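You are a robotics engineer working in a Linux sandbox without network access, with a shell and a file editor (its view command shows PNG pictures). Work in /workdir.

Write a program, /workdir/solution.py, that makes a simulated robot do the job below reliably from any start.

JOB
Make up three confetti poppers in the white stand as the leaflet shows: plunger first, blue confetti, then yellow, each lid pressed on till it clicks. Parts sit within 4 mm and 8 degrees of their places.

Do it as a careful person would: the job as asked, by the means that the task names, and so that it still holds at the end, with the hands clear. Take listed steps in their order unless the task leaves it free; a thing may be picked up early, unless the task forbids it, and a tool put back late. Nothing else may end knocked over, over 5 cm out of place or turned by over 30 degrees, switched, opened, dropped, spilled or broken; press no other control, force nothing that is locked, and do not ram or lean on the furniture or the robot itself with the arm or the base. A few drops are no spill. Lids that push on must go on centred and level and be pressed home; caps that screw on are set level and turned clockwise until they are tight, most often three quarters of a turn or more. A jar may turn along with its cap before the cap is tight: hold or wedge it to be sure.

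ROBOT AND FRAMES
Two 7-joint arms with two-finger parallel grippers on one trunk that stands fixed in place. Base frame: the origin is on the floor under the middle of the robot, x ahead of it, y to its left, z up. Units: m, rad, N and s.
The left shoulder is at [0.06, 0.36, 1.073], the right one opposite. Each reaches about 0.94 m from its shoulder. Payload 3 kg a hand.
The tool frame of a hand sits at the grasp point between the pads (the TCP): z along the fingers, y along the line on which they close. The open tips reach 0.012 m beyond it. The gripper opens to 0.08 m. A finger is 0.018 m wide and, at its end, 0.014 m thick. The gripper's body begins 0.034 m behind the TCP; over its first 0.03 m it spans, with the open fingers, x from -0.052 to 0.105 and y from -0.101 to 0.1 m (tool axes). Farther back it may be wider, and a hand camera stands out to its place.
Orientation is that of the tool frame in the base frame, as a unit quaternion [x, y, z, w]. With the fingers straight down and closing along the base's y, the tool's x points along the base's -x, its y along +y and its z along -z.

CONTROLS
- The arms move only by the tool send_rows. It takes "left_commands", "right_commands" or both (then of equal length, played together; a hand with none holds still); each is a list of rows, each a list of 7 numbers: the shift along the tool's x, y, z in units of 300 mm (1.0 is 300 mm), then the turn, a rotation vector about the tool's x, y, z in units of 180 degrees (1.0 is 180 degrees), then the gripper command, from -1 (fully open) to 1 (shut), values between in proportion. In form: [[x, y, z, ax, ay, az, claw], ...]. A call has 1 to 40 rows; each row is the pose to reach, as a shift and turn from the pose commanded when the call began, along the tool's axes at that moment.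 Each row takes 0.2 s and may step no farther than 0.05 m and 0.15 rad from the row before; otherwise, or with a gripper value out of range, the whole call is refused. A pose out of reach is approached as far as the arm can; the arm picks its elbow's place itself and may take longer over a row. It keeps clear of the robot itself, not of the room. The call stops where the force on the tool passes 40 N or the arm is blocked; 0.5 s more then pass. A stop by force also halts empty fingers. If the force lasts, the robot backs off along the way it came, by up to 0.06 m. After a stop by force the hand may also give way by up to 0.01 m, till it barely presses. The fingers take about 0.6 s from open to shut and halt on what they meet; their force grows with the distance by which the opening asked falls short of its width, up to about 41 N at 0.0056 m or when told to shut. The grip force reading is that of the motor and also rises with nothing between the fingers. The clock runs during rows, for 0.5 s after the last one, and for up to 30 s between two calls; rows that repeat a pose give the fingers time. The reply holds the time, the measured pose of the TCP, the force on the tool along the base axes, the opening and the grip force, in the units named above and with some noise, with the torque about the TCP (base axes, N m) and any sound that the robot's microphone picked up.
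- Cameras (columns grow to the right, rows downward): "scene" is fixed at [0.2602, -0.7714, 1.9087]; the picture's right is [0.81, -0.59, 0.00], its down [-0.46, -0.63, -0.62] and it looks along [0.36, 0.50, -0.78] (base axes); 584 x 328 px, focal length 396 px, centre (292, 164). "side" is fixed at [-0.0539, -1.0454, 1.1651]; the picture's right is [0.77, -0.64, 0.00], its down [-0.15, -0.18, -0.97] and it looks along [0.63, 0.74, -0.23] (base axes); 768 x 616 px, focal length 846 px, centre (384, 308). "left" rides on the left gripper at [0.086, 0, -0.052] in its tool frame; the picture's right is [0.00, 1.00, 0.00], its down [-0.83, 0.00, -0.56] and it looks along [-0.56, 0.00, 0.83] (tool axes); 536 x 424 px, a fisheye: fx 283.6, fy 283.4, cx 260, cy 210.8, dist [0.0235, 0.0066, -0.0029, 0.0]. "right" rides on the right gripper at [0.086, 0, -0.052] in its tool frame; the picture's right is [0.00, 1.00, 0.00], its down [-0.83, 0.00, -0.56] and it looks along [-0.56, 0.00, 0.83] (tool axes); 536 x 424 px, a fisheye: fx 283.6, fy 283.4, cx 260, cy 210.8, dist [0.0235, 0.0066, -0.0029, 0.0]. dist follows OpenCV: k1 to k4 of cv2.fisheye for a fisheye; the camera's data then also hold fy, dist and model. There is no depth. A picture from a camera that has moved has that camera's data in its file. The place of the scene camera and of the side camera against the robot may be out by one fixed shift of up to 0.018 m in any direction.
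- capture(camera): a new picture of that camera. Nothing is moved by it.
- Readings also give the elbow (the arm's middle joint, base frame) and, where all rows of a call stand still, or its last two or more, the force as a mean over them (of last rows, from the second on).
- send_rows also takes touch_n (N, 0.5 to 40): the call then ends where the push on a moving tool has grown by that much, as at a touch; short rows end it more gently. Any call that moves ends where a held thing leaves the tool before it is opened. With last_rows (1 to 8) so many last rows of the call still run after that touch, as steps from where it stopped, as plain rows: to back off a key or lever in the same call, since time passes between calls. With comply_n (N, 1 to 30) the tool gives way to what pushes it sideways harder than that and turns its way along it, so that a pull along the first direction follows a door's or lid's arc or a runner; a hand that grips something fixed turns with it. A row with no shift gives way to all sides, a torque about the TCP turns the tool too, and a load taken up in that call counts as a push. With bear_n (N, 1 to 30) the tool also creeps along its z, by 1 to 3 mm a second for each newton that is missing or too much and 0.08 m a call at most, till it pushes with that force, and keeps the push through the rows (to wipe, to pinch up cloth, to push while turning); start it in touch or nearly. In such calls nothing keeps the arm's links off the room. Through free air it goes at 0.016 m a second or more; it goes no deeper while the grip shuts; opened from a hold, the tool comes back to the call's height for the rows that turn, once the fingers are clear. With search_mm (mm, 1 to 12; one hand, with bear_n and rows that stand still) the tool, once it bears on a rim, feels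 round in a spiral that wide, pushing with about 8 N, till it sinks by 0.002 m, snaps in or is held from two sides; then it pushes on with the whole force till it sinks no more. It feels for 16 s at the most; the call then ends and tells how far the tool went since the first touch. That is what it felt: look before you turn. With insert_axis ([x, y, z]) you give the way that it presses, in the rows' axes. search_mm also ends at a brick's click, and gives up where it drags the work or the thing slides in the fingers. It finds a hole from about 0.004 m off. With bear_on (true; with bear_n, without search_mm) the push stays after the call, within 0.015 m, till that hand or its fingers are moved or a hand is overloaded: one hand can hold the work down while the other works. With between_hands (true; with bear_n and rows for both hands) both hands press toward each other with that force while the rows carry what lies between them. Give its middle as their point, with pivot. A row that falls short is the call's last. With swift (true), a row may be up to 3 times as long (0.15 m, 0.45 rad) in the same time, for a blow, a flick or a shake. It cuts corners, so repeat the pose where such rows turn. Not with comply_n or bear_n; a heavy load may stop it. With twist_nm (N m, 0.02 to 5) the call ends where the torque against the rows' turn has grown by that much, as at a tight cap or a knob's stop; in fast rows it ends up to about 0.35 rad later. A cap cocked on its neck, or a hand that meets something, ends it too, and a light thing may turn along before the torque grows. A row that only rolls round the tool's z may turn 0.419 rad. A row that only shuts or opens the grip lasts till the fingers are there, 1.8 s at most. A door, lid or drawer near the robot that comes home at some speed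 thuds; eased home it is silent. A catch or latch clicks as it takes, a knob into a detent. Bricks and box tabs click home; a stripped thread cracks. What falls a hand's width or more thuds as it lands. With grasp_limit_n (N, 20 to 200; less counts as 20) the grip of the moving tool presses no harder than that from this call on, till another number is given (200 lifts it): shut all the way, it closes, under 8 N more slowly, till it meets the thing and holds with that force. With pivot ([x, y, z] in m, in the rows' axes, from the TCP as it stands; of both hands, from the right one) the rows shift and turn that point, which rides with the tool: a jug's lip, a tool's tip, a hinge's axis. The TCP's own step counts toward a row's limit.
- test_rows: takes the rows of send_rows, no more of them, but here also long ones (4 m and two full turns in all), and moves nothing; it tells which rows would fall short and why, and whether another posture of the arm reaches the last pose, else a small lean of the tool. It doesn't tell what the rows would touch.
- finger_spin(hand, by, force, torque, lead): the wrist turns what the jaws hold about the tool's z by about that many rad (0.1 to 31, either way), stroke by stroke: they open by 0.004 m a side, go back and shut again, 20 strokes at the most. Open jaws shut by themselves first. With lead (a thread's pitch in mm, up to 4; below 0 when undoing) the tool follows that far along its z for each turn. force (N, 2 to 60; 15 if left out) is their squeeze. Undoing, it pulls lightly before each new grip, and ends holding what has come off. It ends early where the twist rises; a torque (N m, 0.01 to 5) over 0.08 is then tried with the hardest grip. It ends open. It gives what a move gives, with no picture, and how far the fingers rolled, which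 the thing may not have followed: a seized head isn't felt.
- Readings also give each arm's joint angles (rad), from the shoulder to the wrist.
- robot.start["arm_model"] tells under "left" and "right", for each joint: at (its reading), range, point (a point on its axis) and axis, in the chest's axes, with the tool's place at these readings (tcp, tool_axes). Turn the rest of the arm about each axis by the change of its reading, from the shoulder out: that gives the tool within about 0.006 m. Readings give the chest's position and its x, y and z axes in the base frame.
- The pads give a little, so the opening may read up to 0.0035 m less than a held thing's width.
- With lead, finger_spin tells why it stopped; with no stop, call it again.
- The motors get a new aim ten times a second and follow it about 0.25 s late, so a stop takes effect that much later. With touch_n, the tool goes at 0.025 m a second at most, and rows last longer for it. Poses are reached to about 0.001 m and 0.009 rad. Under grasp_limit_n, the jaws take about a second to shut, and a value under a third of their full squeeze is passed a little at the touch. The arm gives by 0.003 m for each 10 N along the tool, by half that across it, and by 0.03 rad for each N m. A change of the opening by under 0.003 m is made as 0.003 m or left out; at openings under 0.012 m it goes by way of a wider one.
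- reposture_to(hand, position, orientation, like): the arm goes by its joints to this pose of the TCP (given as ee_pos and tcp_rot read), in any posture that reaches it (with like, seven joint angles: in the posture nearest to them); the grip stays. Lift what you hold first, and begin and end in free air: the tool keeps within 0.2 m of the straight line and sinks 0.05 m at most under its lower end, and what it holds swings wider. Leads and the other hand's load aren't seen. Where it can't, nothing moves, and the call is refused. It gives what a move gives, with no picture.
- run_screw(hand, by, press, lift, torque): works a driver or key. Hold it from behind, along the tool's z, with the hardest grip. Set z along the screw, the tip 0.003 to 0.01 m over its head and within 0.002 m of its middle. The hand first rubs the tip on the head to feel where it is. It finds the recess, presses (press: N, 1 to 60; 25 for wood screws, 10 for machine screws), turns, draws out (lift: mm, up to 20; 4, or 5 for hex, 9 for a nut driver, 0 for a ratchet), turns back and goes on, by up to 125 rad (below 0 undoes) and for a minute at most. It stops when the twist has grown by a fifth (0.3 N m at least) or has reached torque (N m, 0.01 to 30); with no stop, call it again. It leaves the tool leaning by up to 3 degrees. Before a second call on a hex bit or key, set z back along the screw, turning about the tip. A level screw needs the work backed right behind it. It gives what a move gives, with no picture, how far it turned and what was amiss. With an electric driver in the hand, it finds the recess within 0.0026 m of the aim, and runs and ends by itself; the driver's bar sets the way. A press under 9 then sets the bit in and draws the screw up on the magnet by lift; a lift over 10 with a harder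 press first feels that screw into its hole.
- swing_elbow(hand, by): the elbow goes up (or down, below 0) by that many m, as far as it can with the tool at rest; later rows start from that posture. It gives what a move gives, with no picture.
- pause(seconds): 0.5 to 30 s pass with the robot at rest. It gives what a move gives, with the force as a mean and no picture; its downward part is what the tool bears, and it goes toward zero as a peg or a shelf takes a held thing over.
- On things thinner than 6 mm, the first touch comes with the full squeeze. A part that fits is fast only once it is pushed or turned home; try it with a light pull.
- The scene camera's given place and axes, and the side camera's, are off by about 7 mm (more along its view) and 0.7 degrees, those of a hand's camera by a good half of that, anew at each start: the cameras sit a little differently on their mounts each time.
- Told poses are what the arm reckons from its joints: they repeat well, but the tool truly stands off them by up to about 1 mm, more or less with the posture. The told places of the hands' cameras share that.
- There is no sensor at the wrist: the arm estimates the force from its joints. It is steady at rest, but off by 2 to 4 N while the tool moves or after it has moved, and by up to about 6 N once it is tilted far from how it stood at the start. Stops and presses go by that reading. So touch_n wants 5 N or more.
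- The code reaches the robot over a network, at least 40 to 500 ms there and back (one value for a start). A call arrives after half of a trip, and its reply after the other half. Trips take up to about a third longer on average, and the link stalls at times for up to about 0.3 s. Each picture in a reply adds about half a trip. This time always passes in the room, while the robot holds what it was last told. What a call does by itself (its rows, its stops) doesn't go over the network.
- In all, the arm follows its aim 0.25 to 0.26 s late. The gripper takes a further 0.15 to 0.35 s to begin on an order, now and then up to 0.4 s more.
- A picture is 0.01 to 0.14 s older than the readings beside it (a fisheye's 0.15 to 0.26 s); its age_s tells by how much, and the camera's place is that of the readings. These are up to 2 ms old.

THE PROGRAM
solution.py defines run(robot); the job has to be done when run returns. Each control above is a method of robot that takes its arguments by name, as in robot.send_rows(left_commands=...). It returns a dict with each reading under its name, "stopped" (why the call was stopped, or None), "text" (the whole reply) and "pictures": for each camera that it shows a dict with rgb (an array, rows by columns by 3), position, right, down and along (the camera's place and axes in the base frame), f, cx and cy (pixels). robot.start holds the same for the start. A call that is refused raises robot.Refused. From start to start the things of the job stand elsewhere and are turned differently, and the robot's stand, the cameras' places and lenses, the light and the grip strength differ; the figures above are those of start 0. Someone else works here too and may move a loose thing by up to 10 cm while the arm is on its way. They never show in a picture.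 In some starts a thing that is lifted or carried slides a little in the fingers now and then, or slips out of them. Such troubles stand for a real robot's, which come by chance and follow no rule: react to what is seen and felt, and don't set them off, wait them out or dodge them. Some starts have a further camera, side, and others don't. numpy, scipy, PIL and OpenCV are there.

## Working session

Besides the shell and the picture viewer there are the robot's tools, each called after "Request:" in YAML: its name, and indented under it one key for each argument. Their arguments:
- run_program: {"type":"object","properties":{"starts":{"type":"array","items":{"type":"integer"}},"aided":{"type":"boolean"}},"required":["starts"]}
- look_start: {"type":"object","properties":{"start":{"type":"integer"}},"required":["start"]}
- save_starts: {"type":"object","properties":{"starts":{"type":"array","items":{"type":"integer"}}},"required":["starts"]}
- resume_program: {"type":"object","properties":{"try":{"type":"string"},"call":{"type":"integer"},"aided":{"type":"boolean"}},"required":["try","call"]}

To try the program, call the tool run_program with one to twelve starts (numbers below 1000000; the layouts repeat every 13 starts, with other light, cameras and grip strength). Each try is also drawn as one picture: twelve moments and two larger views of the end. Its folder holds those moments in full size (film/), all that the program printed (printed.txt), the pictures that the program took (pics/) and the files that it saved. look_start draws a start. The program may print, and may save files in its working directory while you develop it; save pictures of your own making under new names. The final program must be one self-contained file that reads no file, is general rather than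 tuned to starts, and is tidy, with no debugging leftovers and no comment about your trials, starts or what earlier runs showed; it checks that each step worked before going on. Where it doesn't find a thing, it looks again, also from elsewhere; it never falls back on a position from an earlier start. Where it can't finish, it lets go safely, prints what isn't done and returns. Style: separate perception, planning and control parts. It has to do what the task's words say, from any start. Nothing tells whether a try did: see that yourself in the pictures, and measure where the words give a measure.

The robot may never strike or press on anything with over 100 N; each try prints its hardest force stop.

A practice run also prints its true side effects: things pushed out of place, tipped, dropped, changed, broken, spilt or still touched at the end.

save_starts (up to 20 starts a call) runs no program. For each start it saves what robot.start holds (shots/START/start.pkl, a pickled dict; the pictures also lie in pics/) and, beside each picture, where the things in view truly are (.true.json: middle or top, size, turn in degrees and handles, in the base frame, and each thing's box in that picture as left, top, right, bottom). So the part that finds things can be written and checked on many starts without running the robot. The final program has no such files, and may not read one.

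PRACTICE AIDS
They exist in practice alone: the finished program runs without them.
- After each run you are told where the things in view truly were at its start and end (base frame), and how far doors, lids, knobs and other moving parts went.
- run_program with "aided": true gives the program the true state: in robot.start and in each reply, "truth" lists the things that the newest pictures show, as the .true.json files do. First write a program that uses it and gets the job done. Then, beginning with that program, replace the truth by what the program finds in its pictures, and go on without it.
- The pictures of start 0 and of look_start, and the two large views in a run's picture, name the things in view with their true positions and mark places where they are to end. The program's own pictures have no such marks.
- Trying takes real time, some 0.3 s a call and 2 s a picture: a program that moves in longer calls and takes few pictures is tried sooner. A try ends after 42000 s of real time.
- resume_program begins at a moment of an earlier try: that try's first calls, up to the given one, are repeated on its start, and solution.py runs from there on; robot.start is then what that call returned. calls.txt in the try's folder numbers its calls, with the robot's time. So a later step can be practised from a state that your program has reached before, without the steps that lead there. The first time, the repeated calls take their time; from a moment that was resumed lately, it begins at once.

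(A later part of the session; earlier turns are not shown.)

```bash
cd /workdir && cat build.sh && wc -l src/*.py ex/*.py && cat src/00_head.py src/10_geometry.py src/20_models.py
```

```text
#!/bin/bash
# ./build.sh [extra files]: joins the sources into solution.py
cd /workdir
python3 - "$@" <<'P'
import glob,sys
parts=[open(f).read().strip('\n') for f in sorted(glob.glob('src/*.py'))+sys.argv[1:]]
open('solution.py','w').write('\n\n\n'.join(parts)+'\n')
P
python3 -m py_compile solution.py
   14 src/00_head.py
  149 src/10_geometry.py
  153 src/20_models.py
  177 src/30_vision.py
   81 src/32_fixtures.py
  136 src/34_parts.py
   38 src/36_closeup.py
   50 src/40_scene.py
  134 src/50_motion.py
  163 src/52_grasp.py
   82 src/60_control.py
  159 src/70_job.py
   32 ex/dev.py
   21 ex/e1.py
   25 ex/e2.py
   36 ex/kin.py
   42 ex/lib.py
   16 ex/survey.py
    9 ex/x1.py
 1517 total
"""Makes up three confetti poppers in the white stand: tubes, plungers, blue, yellow, lids.

The file has these parts: geometry, models of the kit and the robot, perception, planning, control, the job.
Everything is located with the hand cameras, by fitting the known shapes to the edges in their pictures.
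"""
import copy
import itertools

import cv2
import numpy as np
from scipy import ndimage
from scipy.linalg import block_diag
from scipy.spatial.transform import Rotation

# ---------------------------------------------------------------- geometry

UP = np.array([0.0, 0.0, 1.0])


def unit(v):
    v = np.asarray(v, float)
    return v / (np.linalg.norm(v, axis=-1, keepdims=True) + 1e-12)


def turn(angle, axis):
    """Rotation matrices about the coordinate axis 0, 1 or 2."""
    angle = np.asarray(angle, float)
    i, j = (axis + 1) % 3, (axis + 2) % 3
    rot = np.zeros(angle.shape + (3, 3))
    rot[..., axis, axis] = 1.0
    rot[..., i, i] = rot[..., j, j] = np.cos(angle)
    rot[..., j, i] = np.sin(angle)
    rot[..., i, j] = -rot[..., j, i]
    return rot


def from_rotvec(vector):
    return cv2.Rodrigues(np.asarray(vector, float))[0]


def to_rotvec(rot):
    return Rotation.from_matrix(rot).as_rotvec()


def angle_between(a, b):
    return float(np.arccos(np.clip(unit(a) @ unit(b), -1.0, 1.0)))


def heading(azimuth):
    return np.array([np.cos(azimuth), np.sin(azimuth), 0.0])


def frame_along(axis):
    """A rotation whose z is the axis and whose x is level."""
    z = unit(axis)
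    x = np.array([-z[1], z[0], 0.0]) if abs(z[2]) < 0.9999 else np.array([z[2], 0.0, -z[0]])
    x = unit(x)
    return np.array([x, np.cross(z, x), z]).T


class Pose:
    """A rigid transform: position p and rotation matrix R."""

    def __init__(self, p=(0.0, 0.0, 0.0), R=None):
        self.p = np.array(p, float)
        self.R = np.eye(3) if R is None else np.array(R, float)

    def __matmul__(self, other):
        return Pose(self.apply(other.p), self.R @ other.R)

    @property
    def axis(self):
        return self.R[:, 2]

    def apply(self, points):
        return np.asarray(points, float) @ self.R.T + self.p

    def local(self, points):
        return (np.asarray(points, float) - self.p) @ self.R

    def inverse(self):
        return Pose(-self.p @ self.R, self.R.T)

    def shifted(self, by):
        return Pose(self.p + by, self.R)

    def nudged(self, step):
        """Moved by a shift and a rotation vector, both in its own axes."""
        return self @ Pose(step[:3], from_rotvec(step[3:]))


class Solid:
    """A box, or with round=True a cylinder about its z, given by its half sizes."""

    def __init__(self, pose, half, round=False):
        self.pose, self.half, self.round = pose, np.array(half, float), round
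        self.radius = float(np.linalg.norm(self.half[1:] if round else self.half))

    def moved(self, pose):
        return Solid(pose @ self.pose, self.half, self.round)

    def distance(self, points):
        """Signed distance of the points from the surface."""
        q = self.pose.local(points)
        if self.round:
            q = np.stack([np.hypot(q[..., 0], q[..., 1]), q[..., 2]], -1)
        d = np.abs(q) - (self.half[1:] if self.round else self.half)
        return np.linalg.norm(np.maximum(d, 0.0), axis=-1) + np.minimum(d.max(-1), 0.0)

    def hides(self, eye, points, inset=0.0003):
        """Whether the solid, less an inset, lies between the eye and each point."""
        origin = self.pose.local(eye)
        ray = self.pose.local(points) - origin
        ray[np.abs(ray) < 1e-12] = 1e-12
        half = self.half - inset
        a, b = (-half - origin) / ray, (half - origin) / ray
        enter, leave = np.minimum(a, b).max(-1), np.maximum(a, b).min(-1)
        if self.round:
            flat = (ray[..., :2] ** 2).sum(-1)
            middle = -(ray[..., :2] @ origin[:2]) / flat
            square = middle ** 2 - (origin[:2] @ origin[:2] - half[0] ** 2) / flat
            span = np.sqrt(np.maximum(square, 0.0))
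            enter, leave = np.maximum(enter, middle - span), np.minimum(leave, middle + span)
        return np.maximum(enter, 0.0) < np.minimum(leave, 1.0)


def box(x, y, z):
    """A box from its three ranges."""
    ranges = np.array([x, y, z], float)
    return Solid(Pose(ranges.mean(1)), np.abs(np.diff(ranges)[:, 0]) / 2)


def cylinder(radius, z):
    return Solid(Pose([0.0, 0.0, np.mean(z)]), [radius, radius, abs(z[1] - z[0]) / 2], round=True)


def line_outline(start, end, count):
    """Points along a line, each with its tangent: an array of count x 2 x 3."""
    start, end = np.array(start, float), np.array(end, float)
    share = (np.arange(count)[:, None] + 1.0) / (count + 1)
    return np.stack([start + share * (end - start), np.tile(unit(end - start), (count, 1))], 1)


def circle_outline(centre, radius, count):
    angle = (np.arange(count) + 0.5) * 2 * np.pi / count
    out = np.stack([np.cos(angle), np.sin(angle), 0 * angle], 1)
    return np.stack([centre + radius * out, out[:, [1, 0, 2]] * [-1, 1, 0]], 1)


def flank_outline(eye, radius, z, count):
    """The two sides of a cylinder about the z axis, as the eye sees them."""
    away = np.hypot(eye[0], eye[1])
    if away < 1.05 * radius:
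        return np.zeros((0, 2, 3))
    sides = np.arctan2(eye[1], eye[0]) + np.arccos(radius / away) * np.array([-1, 1])
    return np.concatenate([line_outline(radius * heading(a) + z[0] * UP, radius * heading(a) + z[1] * UP, count)
                           for a in sides])


def rectangle_outline(x, y, z, spacing):
    corners = np.array([[x[0], y[0], z], [x[1], y[0], z], [x[1], y[1], z], [x[0], y[1], z]])
    return np.concatenate([line_outline(a, b, max(4, int(np.linalg.norm(b - a) / spacing)))
                           for a, b in zip(corners, np.roll(corners, -1, 0))])
# ---------------------------------------------------------------- models of the kit and the robot

class RoundShape:
    """A part that is round about its z, which points up once it is fitted. The origin is its middle.

    Sections are (radius, from, to). Those that are seen stop short of bevels; rings are further edges (radius, z).
    """

    def __init__(self, name, sections, seen, clear=(), rings=()):
        self.name = name
        self.solids = [cylinder(r, ends) for r, *ends in sections]
        self.opaque = [cylinder(r, ends) for r, *ends in seen]
        self.radius = max(section[0] for section in sections)
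        self.top = max(section[2] for section in sections)
        self.flanks = list(seen) + list(clear)
        rings = [(r, z) for r, *ends in self.flanks for z in ends] + list(rings)
        self.rings = np.concatenate([circle_outline(z * UP, r, int(20 + 800 * r)) for r, z in rings])

    def outline(self, eye):
        return np.concatenate([self.rings] + [flank_outline(eye, r, (a, b), int(2 + 250 * (b - a)))
                                              for r, a, b in self.flanks])


class FlatShape:
    """A fixture of blocks whose top faces and drilled holes give its outline."""

    def __init__(self, name, blocks, holes, hidden=()):
        self.name = name
        self.solids = self.opaque = [box(*block) for block in list(blocks) + list(hidden)]
        self.edges = np.concatenate([rectangle_outline(x, y, z[1], 0.01) for x, y, z in blocks]
                                    + [circle_outline(centre, r, int(8 + 1900 * r)) for centre, r in holes])

    def outline(self, eye):
        return self.edges


HOLE_ROW = (-0.085, 0.0, 0.085)
BOARD_THICKNESS = 0.009
STAND_HEIGHT = 0.082
NOZZLE_FOOT, TUBE_FOOT, TUBE_FLOOR = -0.0415, -0.0285, -0.0225
TUBE_BORE, DISC_THICKNESS = 0.021, 0.008

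BOARD = FlatShape("board",
                  [((-0.16, 0.16), (-0.43, 0.43), (-BOARD_THICKNESS, 0.0)),
                   ((-0.075, -0.045), (0.175, 0.395), (0.0, 0.040)),
                   ((0.068, 0.122), (0.165, 0.405), (0.0, 0.016))],
                  [((-0.06, 0.285 + y, 0.040), 0.0033) for y in HOLE_ROW]
                  + [((0.095, 0.285 + y, 0.016), 0.0085) for y in HOLE_ROW])
STAND = FlatShape("stand",
                  [((-0.032, 0.032), (-0.135, 0.135), (0.070, STAND_HEIGHT)),
                   ((-0.05, 0.05), (-0.135, 0.135), (0.0, 0.012))],
                  [((0.0, y, STAND_HEIGHT), 0.0085) for y in HOLE_ROW],
                  [((-0.032, 0.032), (side * 0.123, side * 0.135), (0.0, 0.075)) for side in (-1, 1)])
TUBE = RoundShape("tube", [(0.008, NOZZLE_FOOT, TUBE_FOOT), (0.0235, TUBE_FOOT, 0.0415)], [(0.008, -0.0408, TUBE_FOOT)],
                  clear=[(0.0234, TUBE_FOOT, 0.0415)], rings=[(TUBE_BORE, 0.0413), (0.0235, TUBE_FLOOR), (0.0032, TUBE_FOOT)])
PLUNGER = RoundShape("plunger", [(0.02, 0.032, 0.04), (0.003, -0.04, 0.032)],
                     [(0.0199, 0.032, 0.0398), (0.003, -0.0395, 0.032)])
BLUE = RoundShape("blue confetti", [(0.019, -0.013, 0.013)], [(0.0187, -0.0126, 0.012)])
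YELLOW = RoundShape("yellow confetti", [(0.019, -0.013, 0.013)], [(0.0187, -0.0126, 0.012)])
LID = RoundShape("lid", [(0.027, -0.006, 0.006)], [(0.0269, -0.006, 0.005)])

BENCH = box((-0.20, 0.50), (-0.45, 0.75), (-0.06, -BOARD_THICKNESS))
KEEP_OUT = [box((0.0, 0.15), (-0.425, 0.17), (0.0, 0.32)).moved(Pose([0.186, 0.0, -0.009], turn(0.47, 1))),  # leaflet
            box((0.174, 0.60), (-1.30, -0.468), (-0.75, 1.10)),  # shelves
            box((-0.75, -0.22), (0.70, 1.30), (-0.75, 0.33))]  # chair


class Body:
    """A shape at a pose in the base frame."""

    def __init__(self, shape, pose):
        self.shape, self.pose = shape, pose

    def solids(self):
        return [solid.moved(self.pose) for solid in self.shape.solids]

    def opaque(self):
        return [solid.moved(self.pose) for solid in self.shape.opaque]

    def at(self, height):
        """The point of its axis at that height over its origin."""
        return self.pose.p + height * self.pose.axis


PAD_CENTRE, PAD_HALF = 0.003, 0.009
HAND_BODY = [box((-0.022, 0.022), (-0.102, 0.102), (-0.050, -0.034)),
             box((-0.030, 0.030), (-0.102, 0.102), (-0.110, -0.050)),
             box((-0.052, -0.028), (-0.017, 0.017), (-0.083, -0.044))]
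HAND_FITTINGS = [box((0.075, 0.116), (-0.018, 0.018), (-0.085, -0.044)),  # camera
                 box((0.030, 0.080), (-0.008, 0.008), (-0.100, -0.068)),  # its stalk
                 box((-0.030, 0.030), (-0.090, 0.090), (-0.155, -0.110))]  # cable and grip


def finger_solids(opening):
    """The fingers in the tool frame, from the tips to the roots."""
    steps = [(PAD_HALF, (0.0, 0.0145), (-0.006, 0.012)), (0.010, (0.007, 0.021), (-0.017, -0.006)),
             (0.0105, (0.010, 0.026), (-0.034, -0.017))]
    return [box((-x, x), side * (opening / 2 + np.array(y)), z) for x, y, z in steps for side in (-1, 1)]


SIDES = {"left": 1, "right": -1}
JOINT_RANGE = np.array([[-2.862, 2.862], [-1.727, 1.727], [-2.862, 2.862], [0.5, 3.036],
                        [-2.862, 2.862], [-0.575, 3.124], [-3.647, 2.076]])
UPPER_ARM, FOREARM = np.array([0.0825, 0.0, 0.316]), np.array([-0.0825, 0.0, 0.384])
WRIST_TO_TOOL = np.array([-0.088, 0.0, 0.207])


class ArmModel:
    """Kinematics of one arm. The left one is the mirror image of the right."""

    def __init__(self, name, start):
        self.side = SIDES[name]
        self.shoulder = np.array(start["chest position"]) + start["arm_model"][name]["point"][0]

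    def forward(self, q):
        """Tool position, tool rotation, elbow and wrist for joint angles (... x 7)."""
        q, m = np.asarray(q, float), -self.side
        rot = turn(m * q[..., 0], 2) @ turn(q[..., 1], 1) @ turn(m * q[..., 2], 2)
        elbow = self.shoulder + rot @ UPPER_ARM
        rot = rot @ turn(q[..., 3], 1)
        wrist = elbow + rot @ FOREARM
        rot = rot @ turn(m * q[..., 4], 2) @ turn(q[..., 5], 1)
        return wrist + rot @ WRIST_TO_TOOL, rot @ turn(m * q[..., 6], 2), elbow, wrist

    def tool(self, q):
        return Pose(*self.forward(q)[:2])

    def postures(self, pose, step=0.02):
        """All postures that reach the pose, found in closed form for each angle of the last joint."""
        m = -self.side
        q7 = np.arange(*JOINT_RANGE[6], step)
        flange = pose.R @ turn(-m * q7, 2)
        span = pose.p - flange @ WRIST_TO_TOOL - self.shoulder
        upper, fore = np.linalg.norm(UPPER_ARM), np.linalg.norm(FOREARM)
        bend = ((span ** 2).sum(1) - upper ** 2 - fore ** 2) / (2 * upper * fore)
        q4 = np.arccos(np.clip(bend, -1, 1)) + angle_between(UPPER_ARM, FOREARM)
        in_forearm = turn(-q4, 1) @ UPPER_ARM + FOREARM
        in_flange = np.einsum("nji,nj->ni", flange, span)
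        ratio = in_forearm[:, 2] / np.hypot(in_flange[:, 0], in_flange[:, 2])
        keep = (np.abs(bend) < 1) & (np.abs(ratio) < 1)
        q7, q4, flange, in_forearm, in_flange, ratio = (a[keep] for a in (q7, q4, flange, in_forearm, in_flange, ratio))
        found = []
        for branch in (1, -1):
            q6 = np.arctan2(-in_flange[:, 0], in_flange[:, 2]) + branch * np.arccos(ratio)
            across = np.einsum("nij,nj->ni", turn(q6, 1), in_flange) * np.sign(in_forearm[:, :1])
            q5 = -np.arctan2(across[:, 1], across[:, 0])
            rot = flange @ turn(-q6, 1) @ turn(-q5, 2) @ turn(-q4, 1)
            for s in (1, -1):
                q1, q3 = np.arctan2(s * rot[:, 1, 2], s * rot[:, 0, 2]), np.arctan2(s * rot[:, 2, 1], -s * rot[:, 2, 0])
                q2 = s * np.arccos(np.clip(rot[:, 2, 2], -1, 1))
                found.append(np.stack([m * q1, q2, m * q3, q4, m * q5, (q6 + 2) % (2 * np.pi) - 2, q7], 1))
        q = np.concatenate(found)
        return q[((q > JOINT_RANGE[:, 0]) & (q < JOINT_RANGE[:, 1])).all(1)]
```

```bash
cd /workdir && cat src/30_vision.py src/32_fixtures.py
```

```text
# ---------------------------------------------------------------- perception: pictures and edge fitting

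class Mount:
    """How a hand camera truly sits, as a correction to its told place, and the tint that it gives to white."""

    def __init__(self):
        self.pose = Pose()
        self.white = np.zeros(2)


def sample(image, uv):
    """Image values at subpixel positions (... x 2)."""
    flat = np.asarray(uv, np.float32).reshape(-1, 2)
    width = 1024
    padded = np.resize(flat, (-(-max(len(flat), 1) // width), width, 2))
    values = cv2.remap(image, padded, None, cv2.INTER_LINEAR, borderMode=cv2.BORDER_REPLICATE)
    return values.reshape((-1,) + image.shape[2:])[:len(flat)].reshape(uv.shape[:-1] + image.shape[2:])


class View:
    """A picture of a hand's fisheye camera, with the tool pose and opening that it was taken at."""

    def __init__(self, picture, mount, tool, opening):
        axes = np.array([picture["right"], picture["down"], picture["along"]], float).T
        self.told = Pose(picture["position"], Rotation.from_matrix(axes).as_matrix())
        self.mount, self.tool, self.opening = mount, tool, opening
        self.focal = np.array([picture["f"], picture["fy"]])
        self.centre = np.array([picture["cx"], picture["cy"]])
        self.lens = np.append(np.array(picture["dist"], float)[::-1], 1.0)
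        self.rgb = picture["rgb"].astype(np.float32)
        self.size = np.array(self.rgb.shape[1::-1])
        self.hand = [solid.moved(tool) for solid in finger_solids(opening) + HAND_BODY]
        self.cache = {}

    @property
    def pose(self):
        return self.told @ self.mount.pose

    def in_tool_frame(self):
        """The same picture for things that are posed in the frame of the tool."""
        view = copy.copy(self)
        view.told, view.tool = self.tool.inverse() @ self.told, Pose()
        view.hand = finger_solids(self.opening) + HAND_BODY
        return view

    def project(self, points):
        c = self.pose.local(points)
        off_axis = np.hypot(c[..., 0], c[..., 1]) + 1e-12
        angle = np.minimum(np.arctan2(off_axis, c[..., 2]), 1.5)
        return c[..., :2] * (angle * np.polyval(self.lens, angle ** 2) / off_axis)[..., None] * self.focal + self.centre

    def rays(self, uv):
        flat = (uv - self.centre) / self.focal
        bent = angle = np.linalg.norm(flat, axis=-1, keepdims=True) + 1e-12
        for _ in range(6):
            angle = bent / np.polyval(self.lens, angle ** 2)
        return np.concatenate([flat / bent * np.sin(angle), np.cos(angle)], -1) @ self.pose.R.T

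    def framed(self, uv):
        return ((uv > 5) & (uv < self.size - 6)).all(-1) & (np.linalg.norm(uv - self.centre, axis=-1) < 295)

    def sees(self, points, blockers=()):
        """Which points are in the picture and hidden by neither the hand nor the blockers."""
        seen = self.framed(self.project(points))
        eye = self.pose.p
        for solids, inset in ((self.hand, -0.001), (blockers, 0.0002)):
            for solid in solids:
                seen[seen] = ~solid.hides(eye, points[seen], inset)
        return seen

    def edge_field(self):
        """Per pixel a vector at twice the angle of the edge's normal, of length 1 at a clear edge."""
        if "edges" not in self.cache:
            log = np.log(cv2.GaussianBlur(self.rgb, (0, 0), 0.8) + 25.0)
            gx, gy = cv2.Sobel(log, -1, 1, 0, scale=0.125), cv2.Sobel(log, -1, 0, 1, scale=0.125)
            xx, yy, xy = (cv2.GaussianBlur(t.sum(2), (0, 0), 0.8) for t in (gx * gx, gy * gy, gx * gy))
            grain = 4.0 * np.percentile(xx + yy, 25) + 5e-5
            self.cache["edges"] = np.dstack([xx - yy, 2 * xy]) / (xx + yy + grain)[..., None]
        return self.cache["edges"]

    def nearest_edges(self, uv, normals, reach):
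        """For each point the offset along its normal to the likeliest edge, and a weight for that edge."""
        steps = np.arange(-np.ceil(reach) - 1.5, np.ceil(reach) + 1.6, 0.5)
        line = uv[:, None] + steps[:, None] * normals[:, None]
        along = (normals[:, ::-1] * [-1, 1])[:, None]
        profile = np.mean([sample(self.rgb, line + k * along) for k in (-1.3, 0.0, 1.3)], 0)
        slope = np.linalg.norm(profile[:, 4:] - profile[:, :-4], axis=2)
        before, here, after, steps = slope[:, :-2], slope[:, 1:-1], slope[:, 2:], steps[3:-3]
        contrast = here / (profile.mean((1, 2))[:, None] + 25.0)
        merit = np.sqrt(contrast) * ((here >= before) & (here >= after)) * np.exp(-(steps / reach) ** 2)
        best = np.arange(len(uv)), merit.argmax(1)
        curve = np.minimum(before[best] - 2 * here[best] + after[best], -1e-6)
        offset = steps[best[1]] + np.clip(0.25 * (before[best] - after[best]) / curve, -0.25, 0.25)
        return offset, np.clip(contrast[best] / 0.08 - 0.25, 0.0, 1.0) * (merit[best] > 0)


def visible_outline(body, view, blockers):
    """The points of a body's outline that the view shows, and the outline's normals in the picture."""
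    outline = body.shape.outline(body.pose.local(view.pose.p))
    points, tangents = body.pose.apply(outline[:, 0]), outline[:, 1] @ body.pose.R.T
    seen = view.sees(points, body.opaque() + list(blockers))
    points, tangents = points[seen], tangents[seen]
    along = unit(view.project(points + 1e-4 * tangents) - view.project(points))
    return points, along[:, ::-1] * [-1, 1]


def edge_support(body, views, blockers=(), shifts=None):
    """How well edges in the views bear out the body's outline, from 0 to 1; for each shift if any are given."""
    moves = np.zeros((1, 3)) if shifts is None else shifts
    total, count = np.zeros(len(moves)), 20
    for view in views:
        points, normals = visible_outline(body, view, blockers)
        doubled = np.stack([normals[:, 0] ** 2 - normals[:, 1] ** 2, 2 * normals[:, 0] * normals[:, 1]], 1)
        if len(points):
            total += (sample(view.edge_field(), view.project(points + moves[:, None])) * doubled).sum((1, 2))
            count += len(points)
    return float(total[0] / count) if shifts is None else total / count


class Prior:
    """Where something is expected, with the spreads of its shift and turn along the given axes."""

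    def __init__(self, pose, shift, twist, axes=np.eye(3)):
        self.pose = pose
        self.weight = np.zeros((6, 6))
        for k, spread in ((0, shift), (3, twist)):
            self.weight[k:k + 3, k:k + 3] = axes @ np.diag(np.ones(3) / np.square(spread)) @ axes.T

    def pull(self, pose):
        return np.append(self.pose.p - pose.p, to_rotvec(self.pose.R @ pose.R.T))


def align(priors, views, blockers=(), reaches=(4, 3, 2, 1.5), mount=None):
    """Moves the bodies (the keys of priors) till their outlines lie on edges; also corrects the mount if given."""
    bodies = list(priors)
    if mount is not None:
        priors = {**priors, mount: Prior(Pose(), 0.006, 0.01)}
    for reach in reaches:
        slopes, offsets, weights = [], [], []
        for (k, body), view in itertools.product(enumerate(bodies), views):
            others = [solid for other in bodies if other is not body for solid in other.opaque()]
            points, normals = visible_outline(body, view, others + list(blockers))
            if len(points) < 3:
                continue
            uv, camera = view.project(points), view.pose
            offset, weight = view.nearest_edges(uv, normals, reach)
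            gain = ((view.project(points + 1e-5 * np.eye(3)[:, None]) - uv) * normals).sum(2).T / 1e-5
            slope = np.zeros((len(points), 6 * len(priors)))
            slope[:, 6 * k:6 * k + 6] = np.hstack([gain, np.cross(points - body.pose.p, gain)])
            if mount is not None:
                slope[:, -6:] = -np.hstack([gain @ view.told.R, np.cross(points - camera.p, gain) @ view.told.R])
            slopes.append(slope)
            offsets.append(offset)
            weights.append(weight)
        if not slopes:
            return
        slope, offset, weight = np.concatenate(slopes), np.concatenate(offsets), np.concatenate(weights)
        stiffness = block_diag(*[prior.weight for prior in priors.values()])
        pull = stiffness @ np.concatenate([prior.pull(thing.pose) for thing, prior in priors.items()])
        step = np.zeros(slope.shape[1])
        for scale in (1.0, 0.6, 0.4, 0.3, 0.3):
            w = weight / (1 + ((offset - slope @ step) / (scale * reach)) ** 2)
            step = np.linalg.solve(slope.T @ (slope * w[:, None]) + stiffness, slope.T @ (w * offset) + pull)
        for thing, move in zip(priors, step.reshape(-1, 6)):
            thing.pose = Pose(thing.pose.p + move[:3], from_rotvec(move[3:]) @ thing.pose.R)


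def level_prior(body, shift=0.02, height=0.01):
    """For something that stands level, with its place and heading free."""
    yaw = np.arctan2(body.pose.R[1, 0], body.pose.R[0, 0])
    return Prior(Pose(body.pose.p, turn(yaw, 2)), [shift, shift, height], [2e-4, 2e-4, 0.2])


def shift_grid(reach, step, axes=np.eye(3)[:2]):
    """Shifts on a square grid along the axes."""
    ticks = np.arange(-round(reach / step), round(reach / step) + 1) * step
    return np.array(list(itertools.product(ticks, repeat=len(axes)))) @ np.asarray(axes)
# ---------------------------------------------------------------- perception: board and stand

WORK_HEIGHT = 0.75


def top_down(views, measure, x, y, height):
    """A per-pixel measure, averaged over the views, on a level grid; NaN where no view sees it."""
    grid = np.stack(np.meshgrid(x, y, [height], indexing="ij"), -1)[:, :, 0]
    total, count = np.zeros(grid.shape[:2]), np.zeros(grid.shape[:2])
    for view in views:
        seen = view.sees(grid.reshape(-1, 3)).reshape(count.shape)
        total += seen * sample(measure(view), view.project(grid))
        count += seen
    return np.where(count > 0, total / np.maximum(count, 1), np.nan)


def search_plane(shape, pattern, views, measure, centre, height, reach, yaws):
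    """The level pose about a centre at which the measure looks most like pattern(local points)."""
    cell = 0.005
    half = np.max([np.abs(solid.pose.p) + solid.half for solid in shape.solids], 0)[:2] + 0.06
    x, y = (centre[k] + np.arange(-half[k] - reach[k], half[k] + reach[k], cell) for k in (0, 1))
    field = top_down(views, measure, x, y, height)
    field = np.nan_to_num(field - np.nanmean(field)).astype(np.float32)
    local = np.stack(np.meshgrid(*(np.arange(-h, h, cell) for h in half), [0.0], indexing="ij"), -1)[:, :, 0]
    best = (-np.inf, None)
    for yaw in yaws:
        match = cv2.matchTemplate(field, pattern(local @ turn(yaw, 2)).astype(np.float32), cv2.TM_CCORR)
        i, j = np.unravel_index(match.argmax(), match.shape)
        if match[i, j] > best[0]:
            best = (match[i, j], Pose([x[i] + half[0], y[j] + half[1], centre[2]], turn(yaw, 2)))
    return Body(shape, best[1])


def tint(view):
    """Per pixel, how much bluer than red and how much greener than purple it is, whatever its brightness."""
    red, green, blue = np.moveaxis(np.log(cv2.GaussianBlur(view.rgb, (0, 0), 0.7) + 8.0), -1, 0)
    return np.dstack([blue - red, green - (red + blue) / 2])


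def coolness(view):
    """High on the blue-grey mat, low on wood."""
    return np.clip(tint(view)[..., 0], -0.4, 0.15)


def paleness(view):
    """High on white things: the level of the darkest colour channel."""
    return np.log(cv2.GaussianBlur(view.rgb, (0, 0), 0.7).min(2) + 10.0)


def inner_against_rim(points, half, rim):
    """+ within a rectangle, - in a band round it, summing to nothing."""
    outside = (np.abs(points[..., :2]) - half).max(-1)
    inner, band = (outside < 0) & (outside > -rim), (outside > 0) & (outside < rim)
    return inner / inner.sum() - band / band.sum()


def settle(body, views, blockers=()):
    """Refines a rough level pose by its edges."""
    for reach, step in ((0.018, 0.003), (0.003, 0.0015)):
        shifts = shift_grid(reach, step)
        body.pose = body.pose.shifted(shifts[edge_support(body, views, blockers, shifts).argmax()])
    align({body: level_prior(body)}, views, blockers, (8, 6, 4, 3, 2))
    return body


def find_board(views):
    board = search_plane(BOARD, lambda points: inner_against_rim(points, (0.16, 0.43), 0.035), views, coolness,
                         (0.75, 0.0, WORK_HEIGHT), WORK_HEIGHT, (0.12, 0.3), np.radians(np.arange(-12, 13, 2)))
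    return settle(board, views)


def find_stand(views, board):
    stand = search_plane(STAND, lambda points: inner_against_rim(points, (0.032, 0.135), 0.03), views, paleness,
                         board.pose.p, board.pose.p[2] + STAND_HEIGHT, (0.15, 0.2), np.radians(np.arange(-30, 31, 3)))
    return settle(stand, views)


def white_of(stand, views):
    """The tint of the stand's top."""
    points = stand.pose.apply([(x, y, STAND_HEIGHT + 0.001) for x in (-0.02, 0.02) for y in np.linspace(-0.12, 0.12, 9)])
    return np.median(np.concatenate([sample(tint(view), view.project(points))[view.sees(points)] for view in views]), 0)
```

```bash
cd /workdir && cat src/34_parts.py src/36_closeup.py src/40_scene.py
```

```text
# ---------------------------------------------------------------- perception: loose parts

TINTS = {BLUE: (0.95, -0.01), YELLOW: (-1.08, 0.38), LID: (-0.24, -0.39)}
SEARCH_AREA = ((-0.21, 0.24), (-0.47, 0.72))
CELL = 0.004


def likeness(view, shape):
    """Per pixel, from 0 to 1, how much it looks like the shape: its tint, or white in a patch of the right size."""
    if shape not in view.cache:
        off = np.linalg.norm((tint(view) - view.mount.white - TINTS.get(shape, 0.0)) * [1.0, 1.5], axis=2)
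        like = np.clip((0.4 - off) / 0.1 if shape in TINTS else (0.22 - off) / 0.08, 0.0, 1.0)
        if shape not in TINTS:
            pale = paleness(view)
            window, contrast = (61, 0.14) if shape is PLUNGER else (27, 0.10)
            around = cv2.medianBlur((pale * 45).astype(np.uint8), window) / 45.0
            like = np.clip((pale - around - 0.04) / contrast, 0.0, like)
        if shape is TUBE:
            like = cv2.morphologyEx(like, cv2.MORPH_CLOSE, np.ones((9, 9), np.uint8))
        view.cache[shape] = like.astype(np.float32)
    return view.cache[shape]


def consensus(points, shape, views, blockers):
    """For each point, how far the views that see it agree that it has the shape's colour."""
    values = np.zeros((len(views), len(points)), np.float32)
    for value, view in zip(values, views):
        uv = view.project(points)
        value[:] = sample(likeness(view, shape), uv) * view.framed(uv)
    likely = np.flatnonzero(values.sum(0) > 0.9)
    seen = np.array([view.sees(points[likely], blockers) for view in views])
    agreed = np.zeros(len(points), np.float32)
    agreed[likely] = (values[:, likely] * seen).sum(0) / np.maximum(seen.sum(0), 2.5)
    return agreed


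class Volume:
    """The consensus on a colour over a grid in the board's frame."""

    def __init__(self, shape, views, board, fixtures, area, top):
        ticks = [np.arange(a, b, CELL) for a, b in (*area, (-0.006, top))]
        grid = board.pose.apply(np.stack(np.meshgrid(*ticks, indexing="ij"), -1))
        self.points, self.frame = grid.reshape(-1, 3), Pose(grid[0, 0, 0], board.pose.R)
        self.flat = consensus(self.points, shape, views, fixtures)
        self.values = self.flat.reshape(grid.shape[:3])
        self.erase(fixtures + [solid.moved(board.pose) for solid in KEEP_OUT], 0.002)

    def erase(self, solids, margin):
        for solid in solids:
            filled = np.flatnonzero(self.flat)
            self.flat[filled[solid.distance(self.points[filled]) < margin]] = 0.0

    def streaks(self, points):
        """How much the consensus at each point stands out from that around it."""
        ridges = np.maximum(self.values - ndimage.uniform_filter(self.values, 5), 0.0)
        return ndimage.map_coordinates(ridges, np.moveaxis(self.frame.local(points) / CELL, -1, 0), order=1)

    def peaks(self, size, count):
        """The middles of the densest blobs of about that size."""
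        smooth = ndimage.gaussian_filter(self.values ** 2, size / CELL, mode="constant")
        tops = np.flatnonzero((smooth == ndimage.maximum_filter(smooth, 5)) & (smooth > 0.02))
        return self.points[tops[np.argsort(-smooth.ravel()[tops])[:count]]]


def directions(tilts, spacing):
    """Unit vectors at these tilts from the vertical, all round; in degrees."""
    rings = [(np.radians(tilt), max(1, round(360 * np.sin(np.radians(tilt)) / spacing))) for tilt in tilts]
    return np.array([np.sin(tilt) * heading(2 * np.pi * k / count) + np.cos(tilt) * UP
                     for tilt, count in rings for k in range(count)])


def free_prior(body, shift=0.01, twist=0.2):
    """For a round part, whose turn about its own axis can't be seen."""
    return Prior(body.pose, shift, [twist, twist, 1e-3], body.pose.R)


def best_fit(candidates, views, blockers, shifts, keep=2):
    """The candidate body that, shifted and aligned, the edges bear out best, with that support."""
    ranked = []
    for body in candidates:
        support = edge_support(body, views, blockers, shifts)
        ranked.append((support.max(), Body(body.shape, body.pose.shifted(shifts[support.argmax()]))))
    fits = []
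    for _, body in sorted(ranked, key=lambda item: -item[0])[:keep]:
        align({body: free_prior(body)}, views, blockers, (5, 4, 3, 2, 2))
        fits.append((edge_support(body, views, blockers), body))
    return max(fits, key=lambda item: item[0])


def coloured_guesses(shape, volume, seed):
    return [Body(shape, Pose(seed, frame_along(axis))) for axis in directions((0, 22, 90), 30)]


def plunger_guesses(shape, volume, seed):
    """Plungers with the disc near the seed and the stem along a streak of white that leads away from it."""
    axes = directions(range(0, 181, 6), 6)
    centres = seed + shift_grid(0.012, 0.006, np.eye(3))
    stem = volume.streaks(centres[:, None, None] - axes[:, None] * np.linspace(0.022, 0.064, 7)[:, None])
    merit = np.sqrt(stem).mean(2)
    guesses = []
    while len(guesses) < 12 and merit.max() > 0.3:
        i, j = np.unravel_index(merit.argmax(), merit.shape)
        merit[:, axes @ axes[j] > 0.975] = 0.0
        guesses += [Body(shape, Pose(centres[i] - back * axes[j], frame_along(axes[j]))) for back in (0.024, 0.036, 0.048)]
    return guesses


def tube_guesses(shape, volume, seed):
    """Tubes with the white nozzle at the seed."""
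    return [Body(shape, Pose(seed + (0.036 - 0.007 * axis[2]) * axis, frame_along(axis)))
            for axis in directions((0, 90), 8)]


# For each shape: its guesses, the size of its seeds, how high they may lie, and the least support that counts.
SEARCHES = {PLUNGER: (plunger_guesses, 0.006, 0.085, 0.47), TUBE: (tube_guesses, 0.003, 0.035, 0.31),
            BLUE: (coloured_guesses, 0.011, 0.035, 0.40), YELLOW: (coloured_guesses, 0.011, 0.035, 0.40),
            LID: (coloured_guesses, 0.014, 0.025, 0.40)}


def find_parts(shape, count, views, board, others, area=SEARCH_AREA):
    """Up to count parts of the shape, apart from the bodies that are known already."""
    guesses, size, top, least = SEARCHES[shape]
    blockers = [solid for body in [board] + others for solid in body.opaque()]
    volume = Volume(shape, views, board, blockers, area, top)
    volume.erase([solid for body in others for solid in body.solids()], 0.004)
    shifts = shift_grid(0.005, 0.0025, np.eye(3))
    found = []
    for seed in volume.peaks(size, 6 + 4 * count):
        if len(found) == count or any(solid.distance(seed) < 0.006 for body in found for solid in body.solids()):
            continue
        candidates = guesses(shape, volume, seed)
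        if candidates:
            support, body = best_fit(candidates, [v for v in views if v.sees(seed[None])[0]], blockers, shifts)
            if support > least:
                found.append(body)
    return found
# ---------------------------------------------------------------- perception: close looks

def refit(body, views, blockers, shift=0.002, twist=0.04):
    """A round body moved a little to agree with new views, and its support there."""
    fitted = Body(body.shape, body.pose)
    align({fitted: free_prior(body, shift, twist)}, views, blockers, (6, 4, 3, 2, 1.5))
    return fitted, edge_support(fitted, views, blockers)


def refit_level(body, views, blockers, shift=0.002):
    fitted = Body(body.shape, body.pose)
    align({fitted: level_prior(body, shift, 0.001)}, views, blockers, (5, 4, 3, 2, 1.5))
    return fitted, edge_support(fitted, views, blockers)


def settle_load(load, views, spread):
    """A held part aligned to views in the tool frame: the pads leave it free only to slide and turn between them."""
    fitted = Body(load.shape, load.pose)
    prior = Prior(load.pose, [spread, 0.001, spread], [0.005, 8 * spread, 0.005])
    align({fitted: prior}, views, (), (4, 3, 2, 1.5, 1.5))
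    return edge_support(fitted, views), fitted


def fit_load(load, views):
    """A held part (posed in the tool frame) where the views show it, its support, and whether it has slid."""
    views = [view.in_tool_frame() for view in views]
    shifts = shift_grid(0.014, 0.001, np.eye(3)[[0, 2]])
    ranked = []
    for angle in np.radians(np.arange(-30, 31, 3)):
        pose = Pose(PAD_CENTRE * UP, turn(angle, 1)) @ Pose(-PAD_CENTRE * UP) @ load.pose
        merit = edge_support(Body(load.shape, pose), views, (), shifts) - 0.2 * abs(angle) - 3.0 * np.linalg.norm(shifts, axis=1)
        ranked.append((merit.max(), Body(load.shape, pose.shifted(shifts[merit.argmax()]))))
    moved = max((settle_load(body, views, 0.002) for _, body in sorted(ranked, key=lambda item: -item[0])[:2]),
                key=lambda item: item[0])
    stayed = settle_load(load, views, 0.001)
    slid = moved[0] > stayed[0] + 0.06
    support, fitted = moved if slid else stayed
    return fitted, support, slid, stayed[0], moved[0]
# ---------------------------------------------------------------- what is known of the bench

ASSEMBLY = (TUBE, PLUNGER, BLUE, YELLOW, LID)
CEILING = 0.095
TUBE_RIM = TUBE.top
PLUNGER_NECK = PLUNGER.top - DISC_THICKNESS

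# Heights of a part's middle over that of its tube: where it ends, and where the hand lets go of it.
SEATS = {TUBE: 0.0, PLUNGER: TUBE_FLOOR - PLUNGER_NECK, BLUE: TUBE_FLOOR + DISC_THICKNESS + BLUE.top,
         YELLOW: TUBE_FLOOR + DISC_THICKNESS + 3 * BLUE.top, LID: TUBE_RIM - 0.003}
RELEASES = {TUBE: 0.0, PLUNGER: TUBE_RIM - PLUNGER_NECK + 0.001, BLUE: TUBE_RIM + 0.005, YELLOW: TUBE_RIM + 0.005,
            LID: SEATS[LID]}


class Scene:
    """The board, the stand, the loose parts, and the parts fitted so far at each of the stand's holes."""

    def __init__(self, board, stand):
        self.board, self.stand = board, stand
        self.loose = []
        self.poppers = [[] for _ in HOLE_ROW]

    def seat(self, hole, height=0.0):
        """The pose at that height over the middle of a tube that sits in the hole."""
        return self.stand.pose @ Pose([0.0, HOLE_ROW[hole], STAND_HEIGHT - TUBE_FOOT + height])

    def fitted(self):
        return [Body(shape, self.seat(hole, SEATS[shape])) for hole, shapes in enumerate(self.poppers) for shape in shapes]

    def bodies(self, without=None):
        return [body for body in [self.board, self.stand] + self.fitted() + self.loose if body is not without]

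    def blockers(self, without=None):
        return [solid for body in self.bodies(without) for solid in body.opaque()]

    def ground(self):
        return [BENCH.moved(self.board.pose), self.board.solids()[0]]

    def furniture(self):
        return [solid.moved(self.board.pose) for solid in KEEP_OUT]

    def obstacles(self, without=None):
        """All that stands on the ground."""
        return [solid for body in self.bodies(without) for solid in body.solids()][1:] + self.furniture()

    def traffic(self):
        """What a travelling hand keeps clear of: also the whole layer in which loose parts may stand."""
        layer = box((-0.22, 0.22), (-0.47, 0.72), (-0.07, CEILING)).moved(self.board.pose)
        tubes = [solid for body in self.fitted() if body.shape in (TUBE, LID) for solid in body.solids()]
        return [layer] + tubes + self.ground()[:1] + self.furniture()
```

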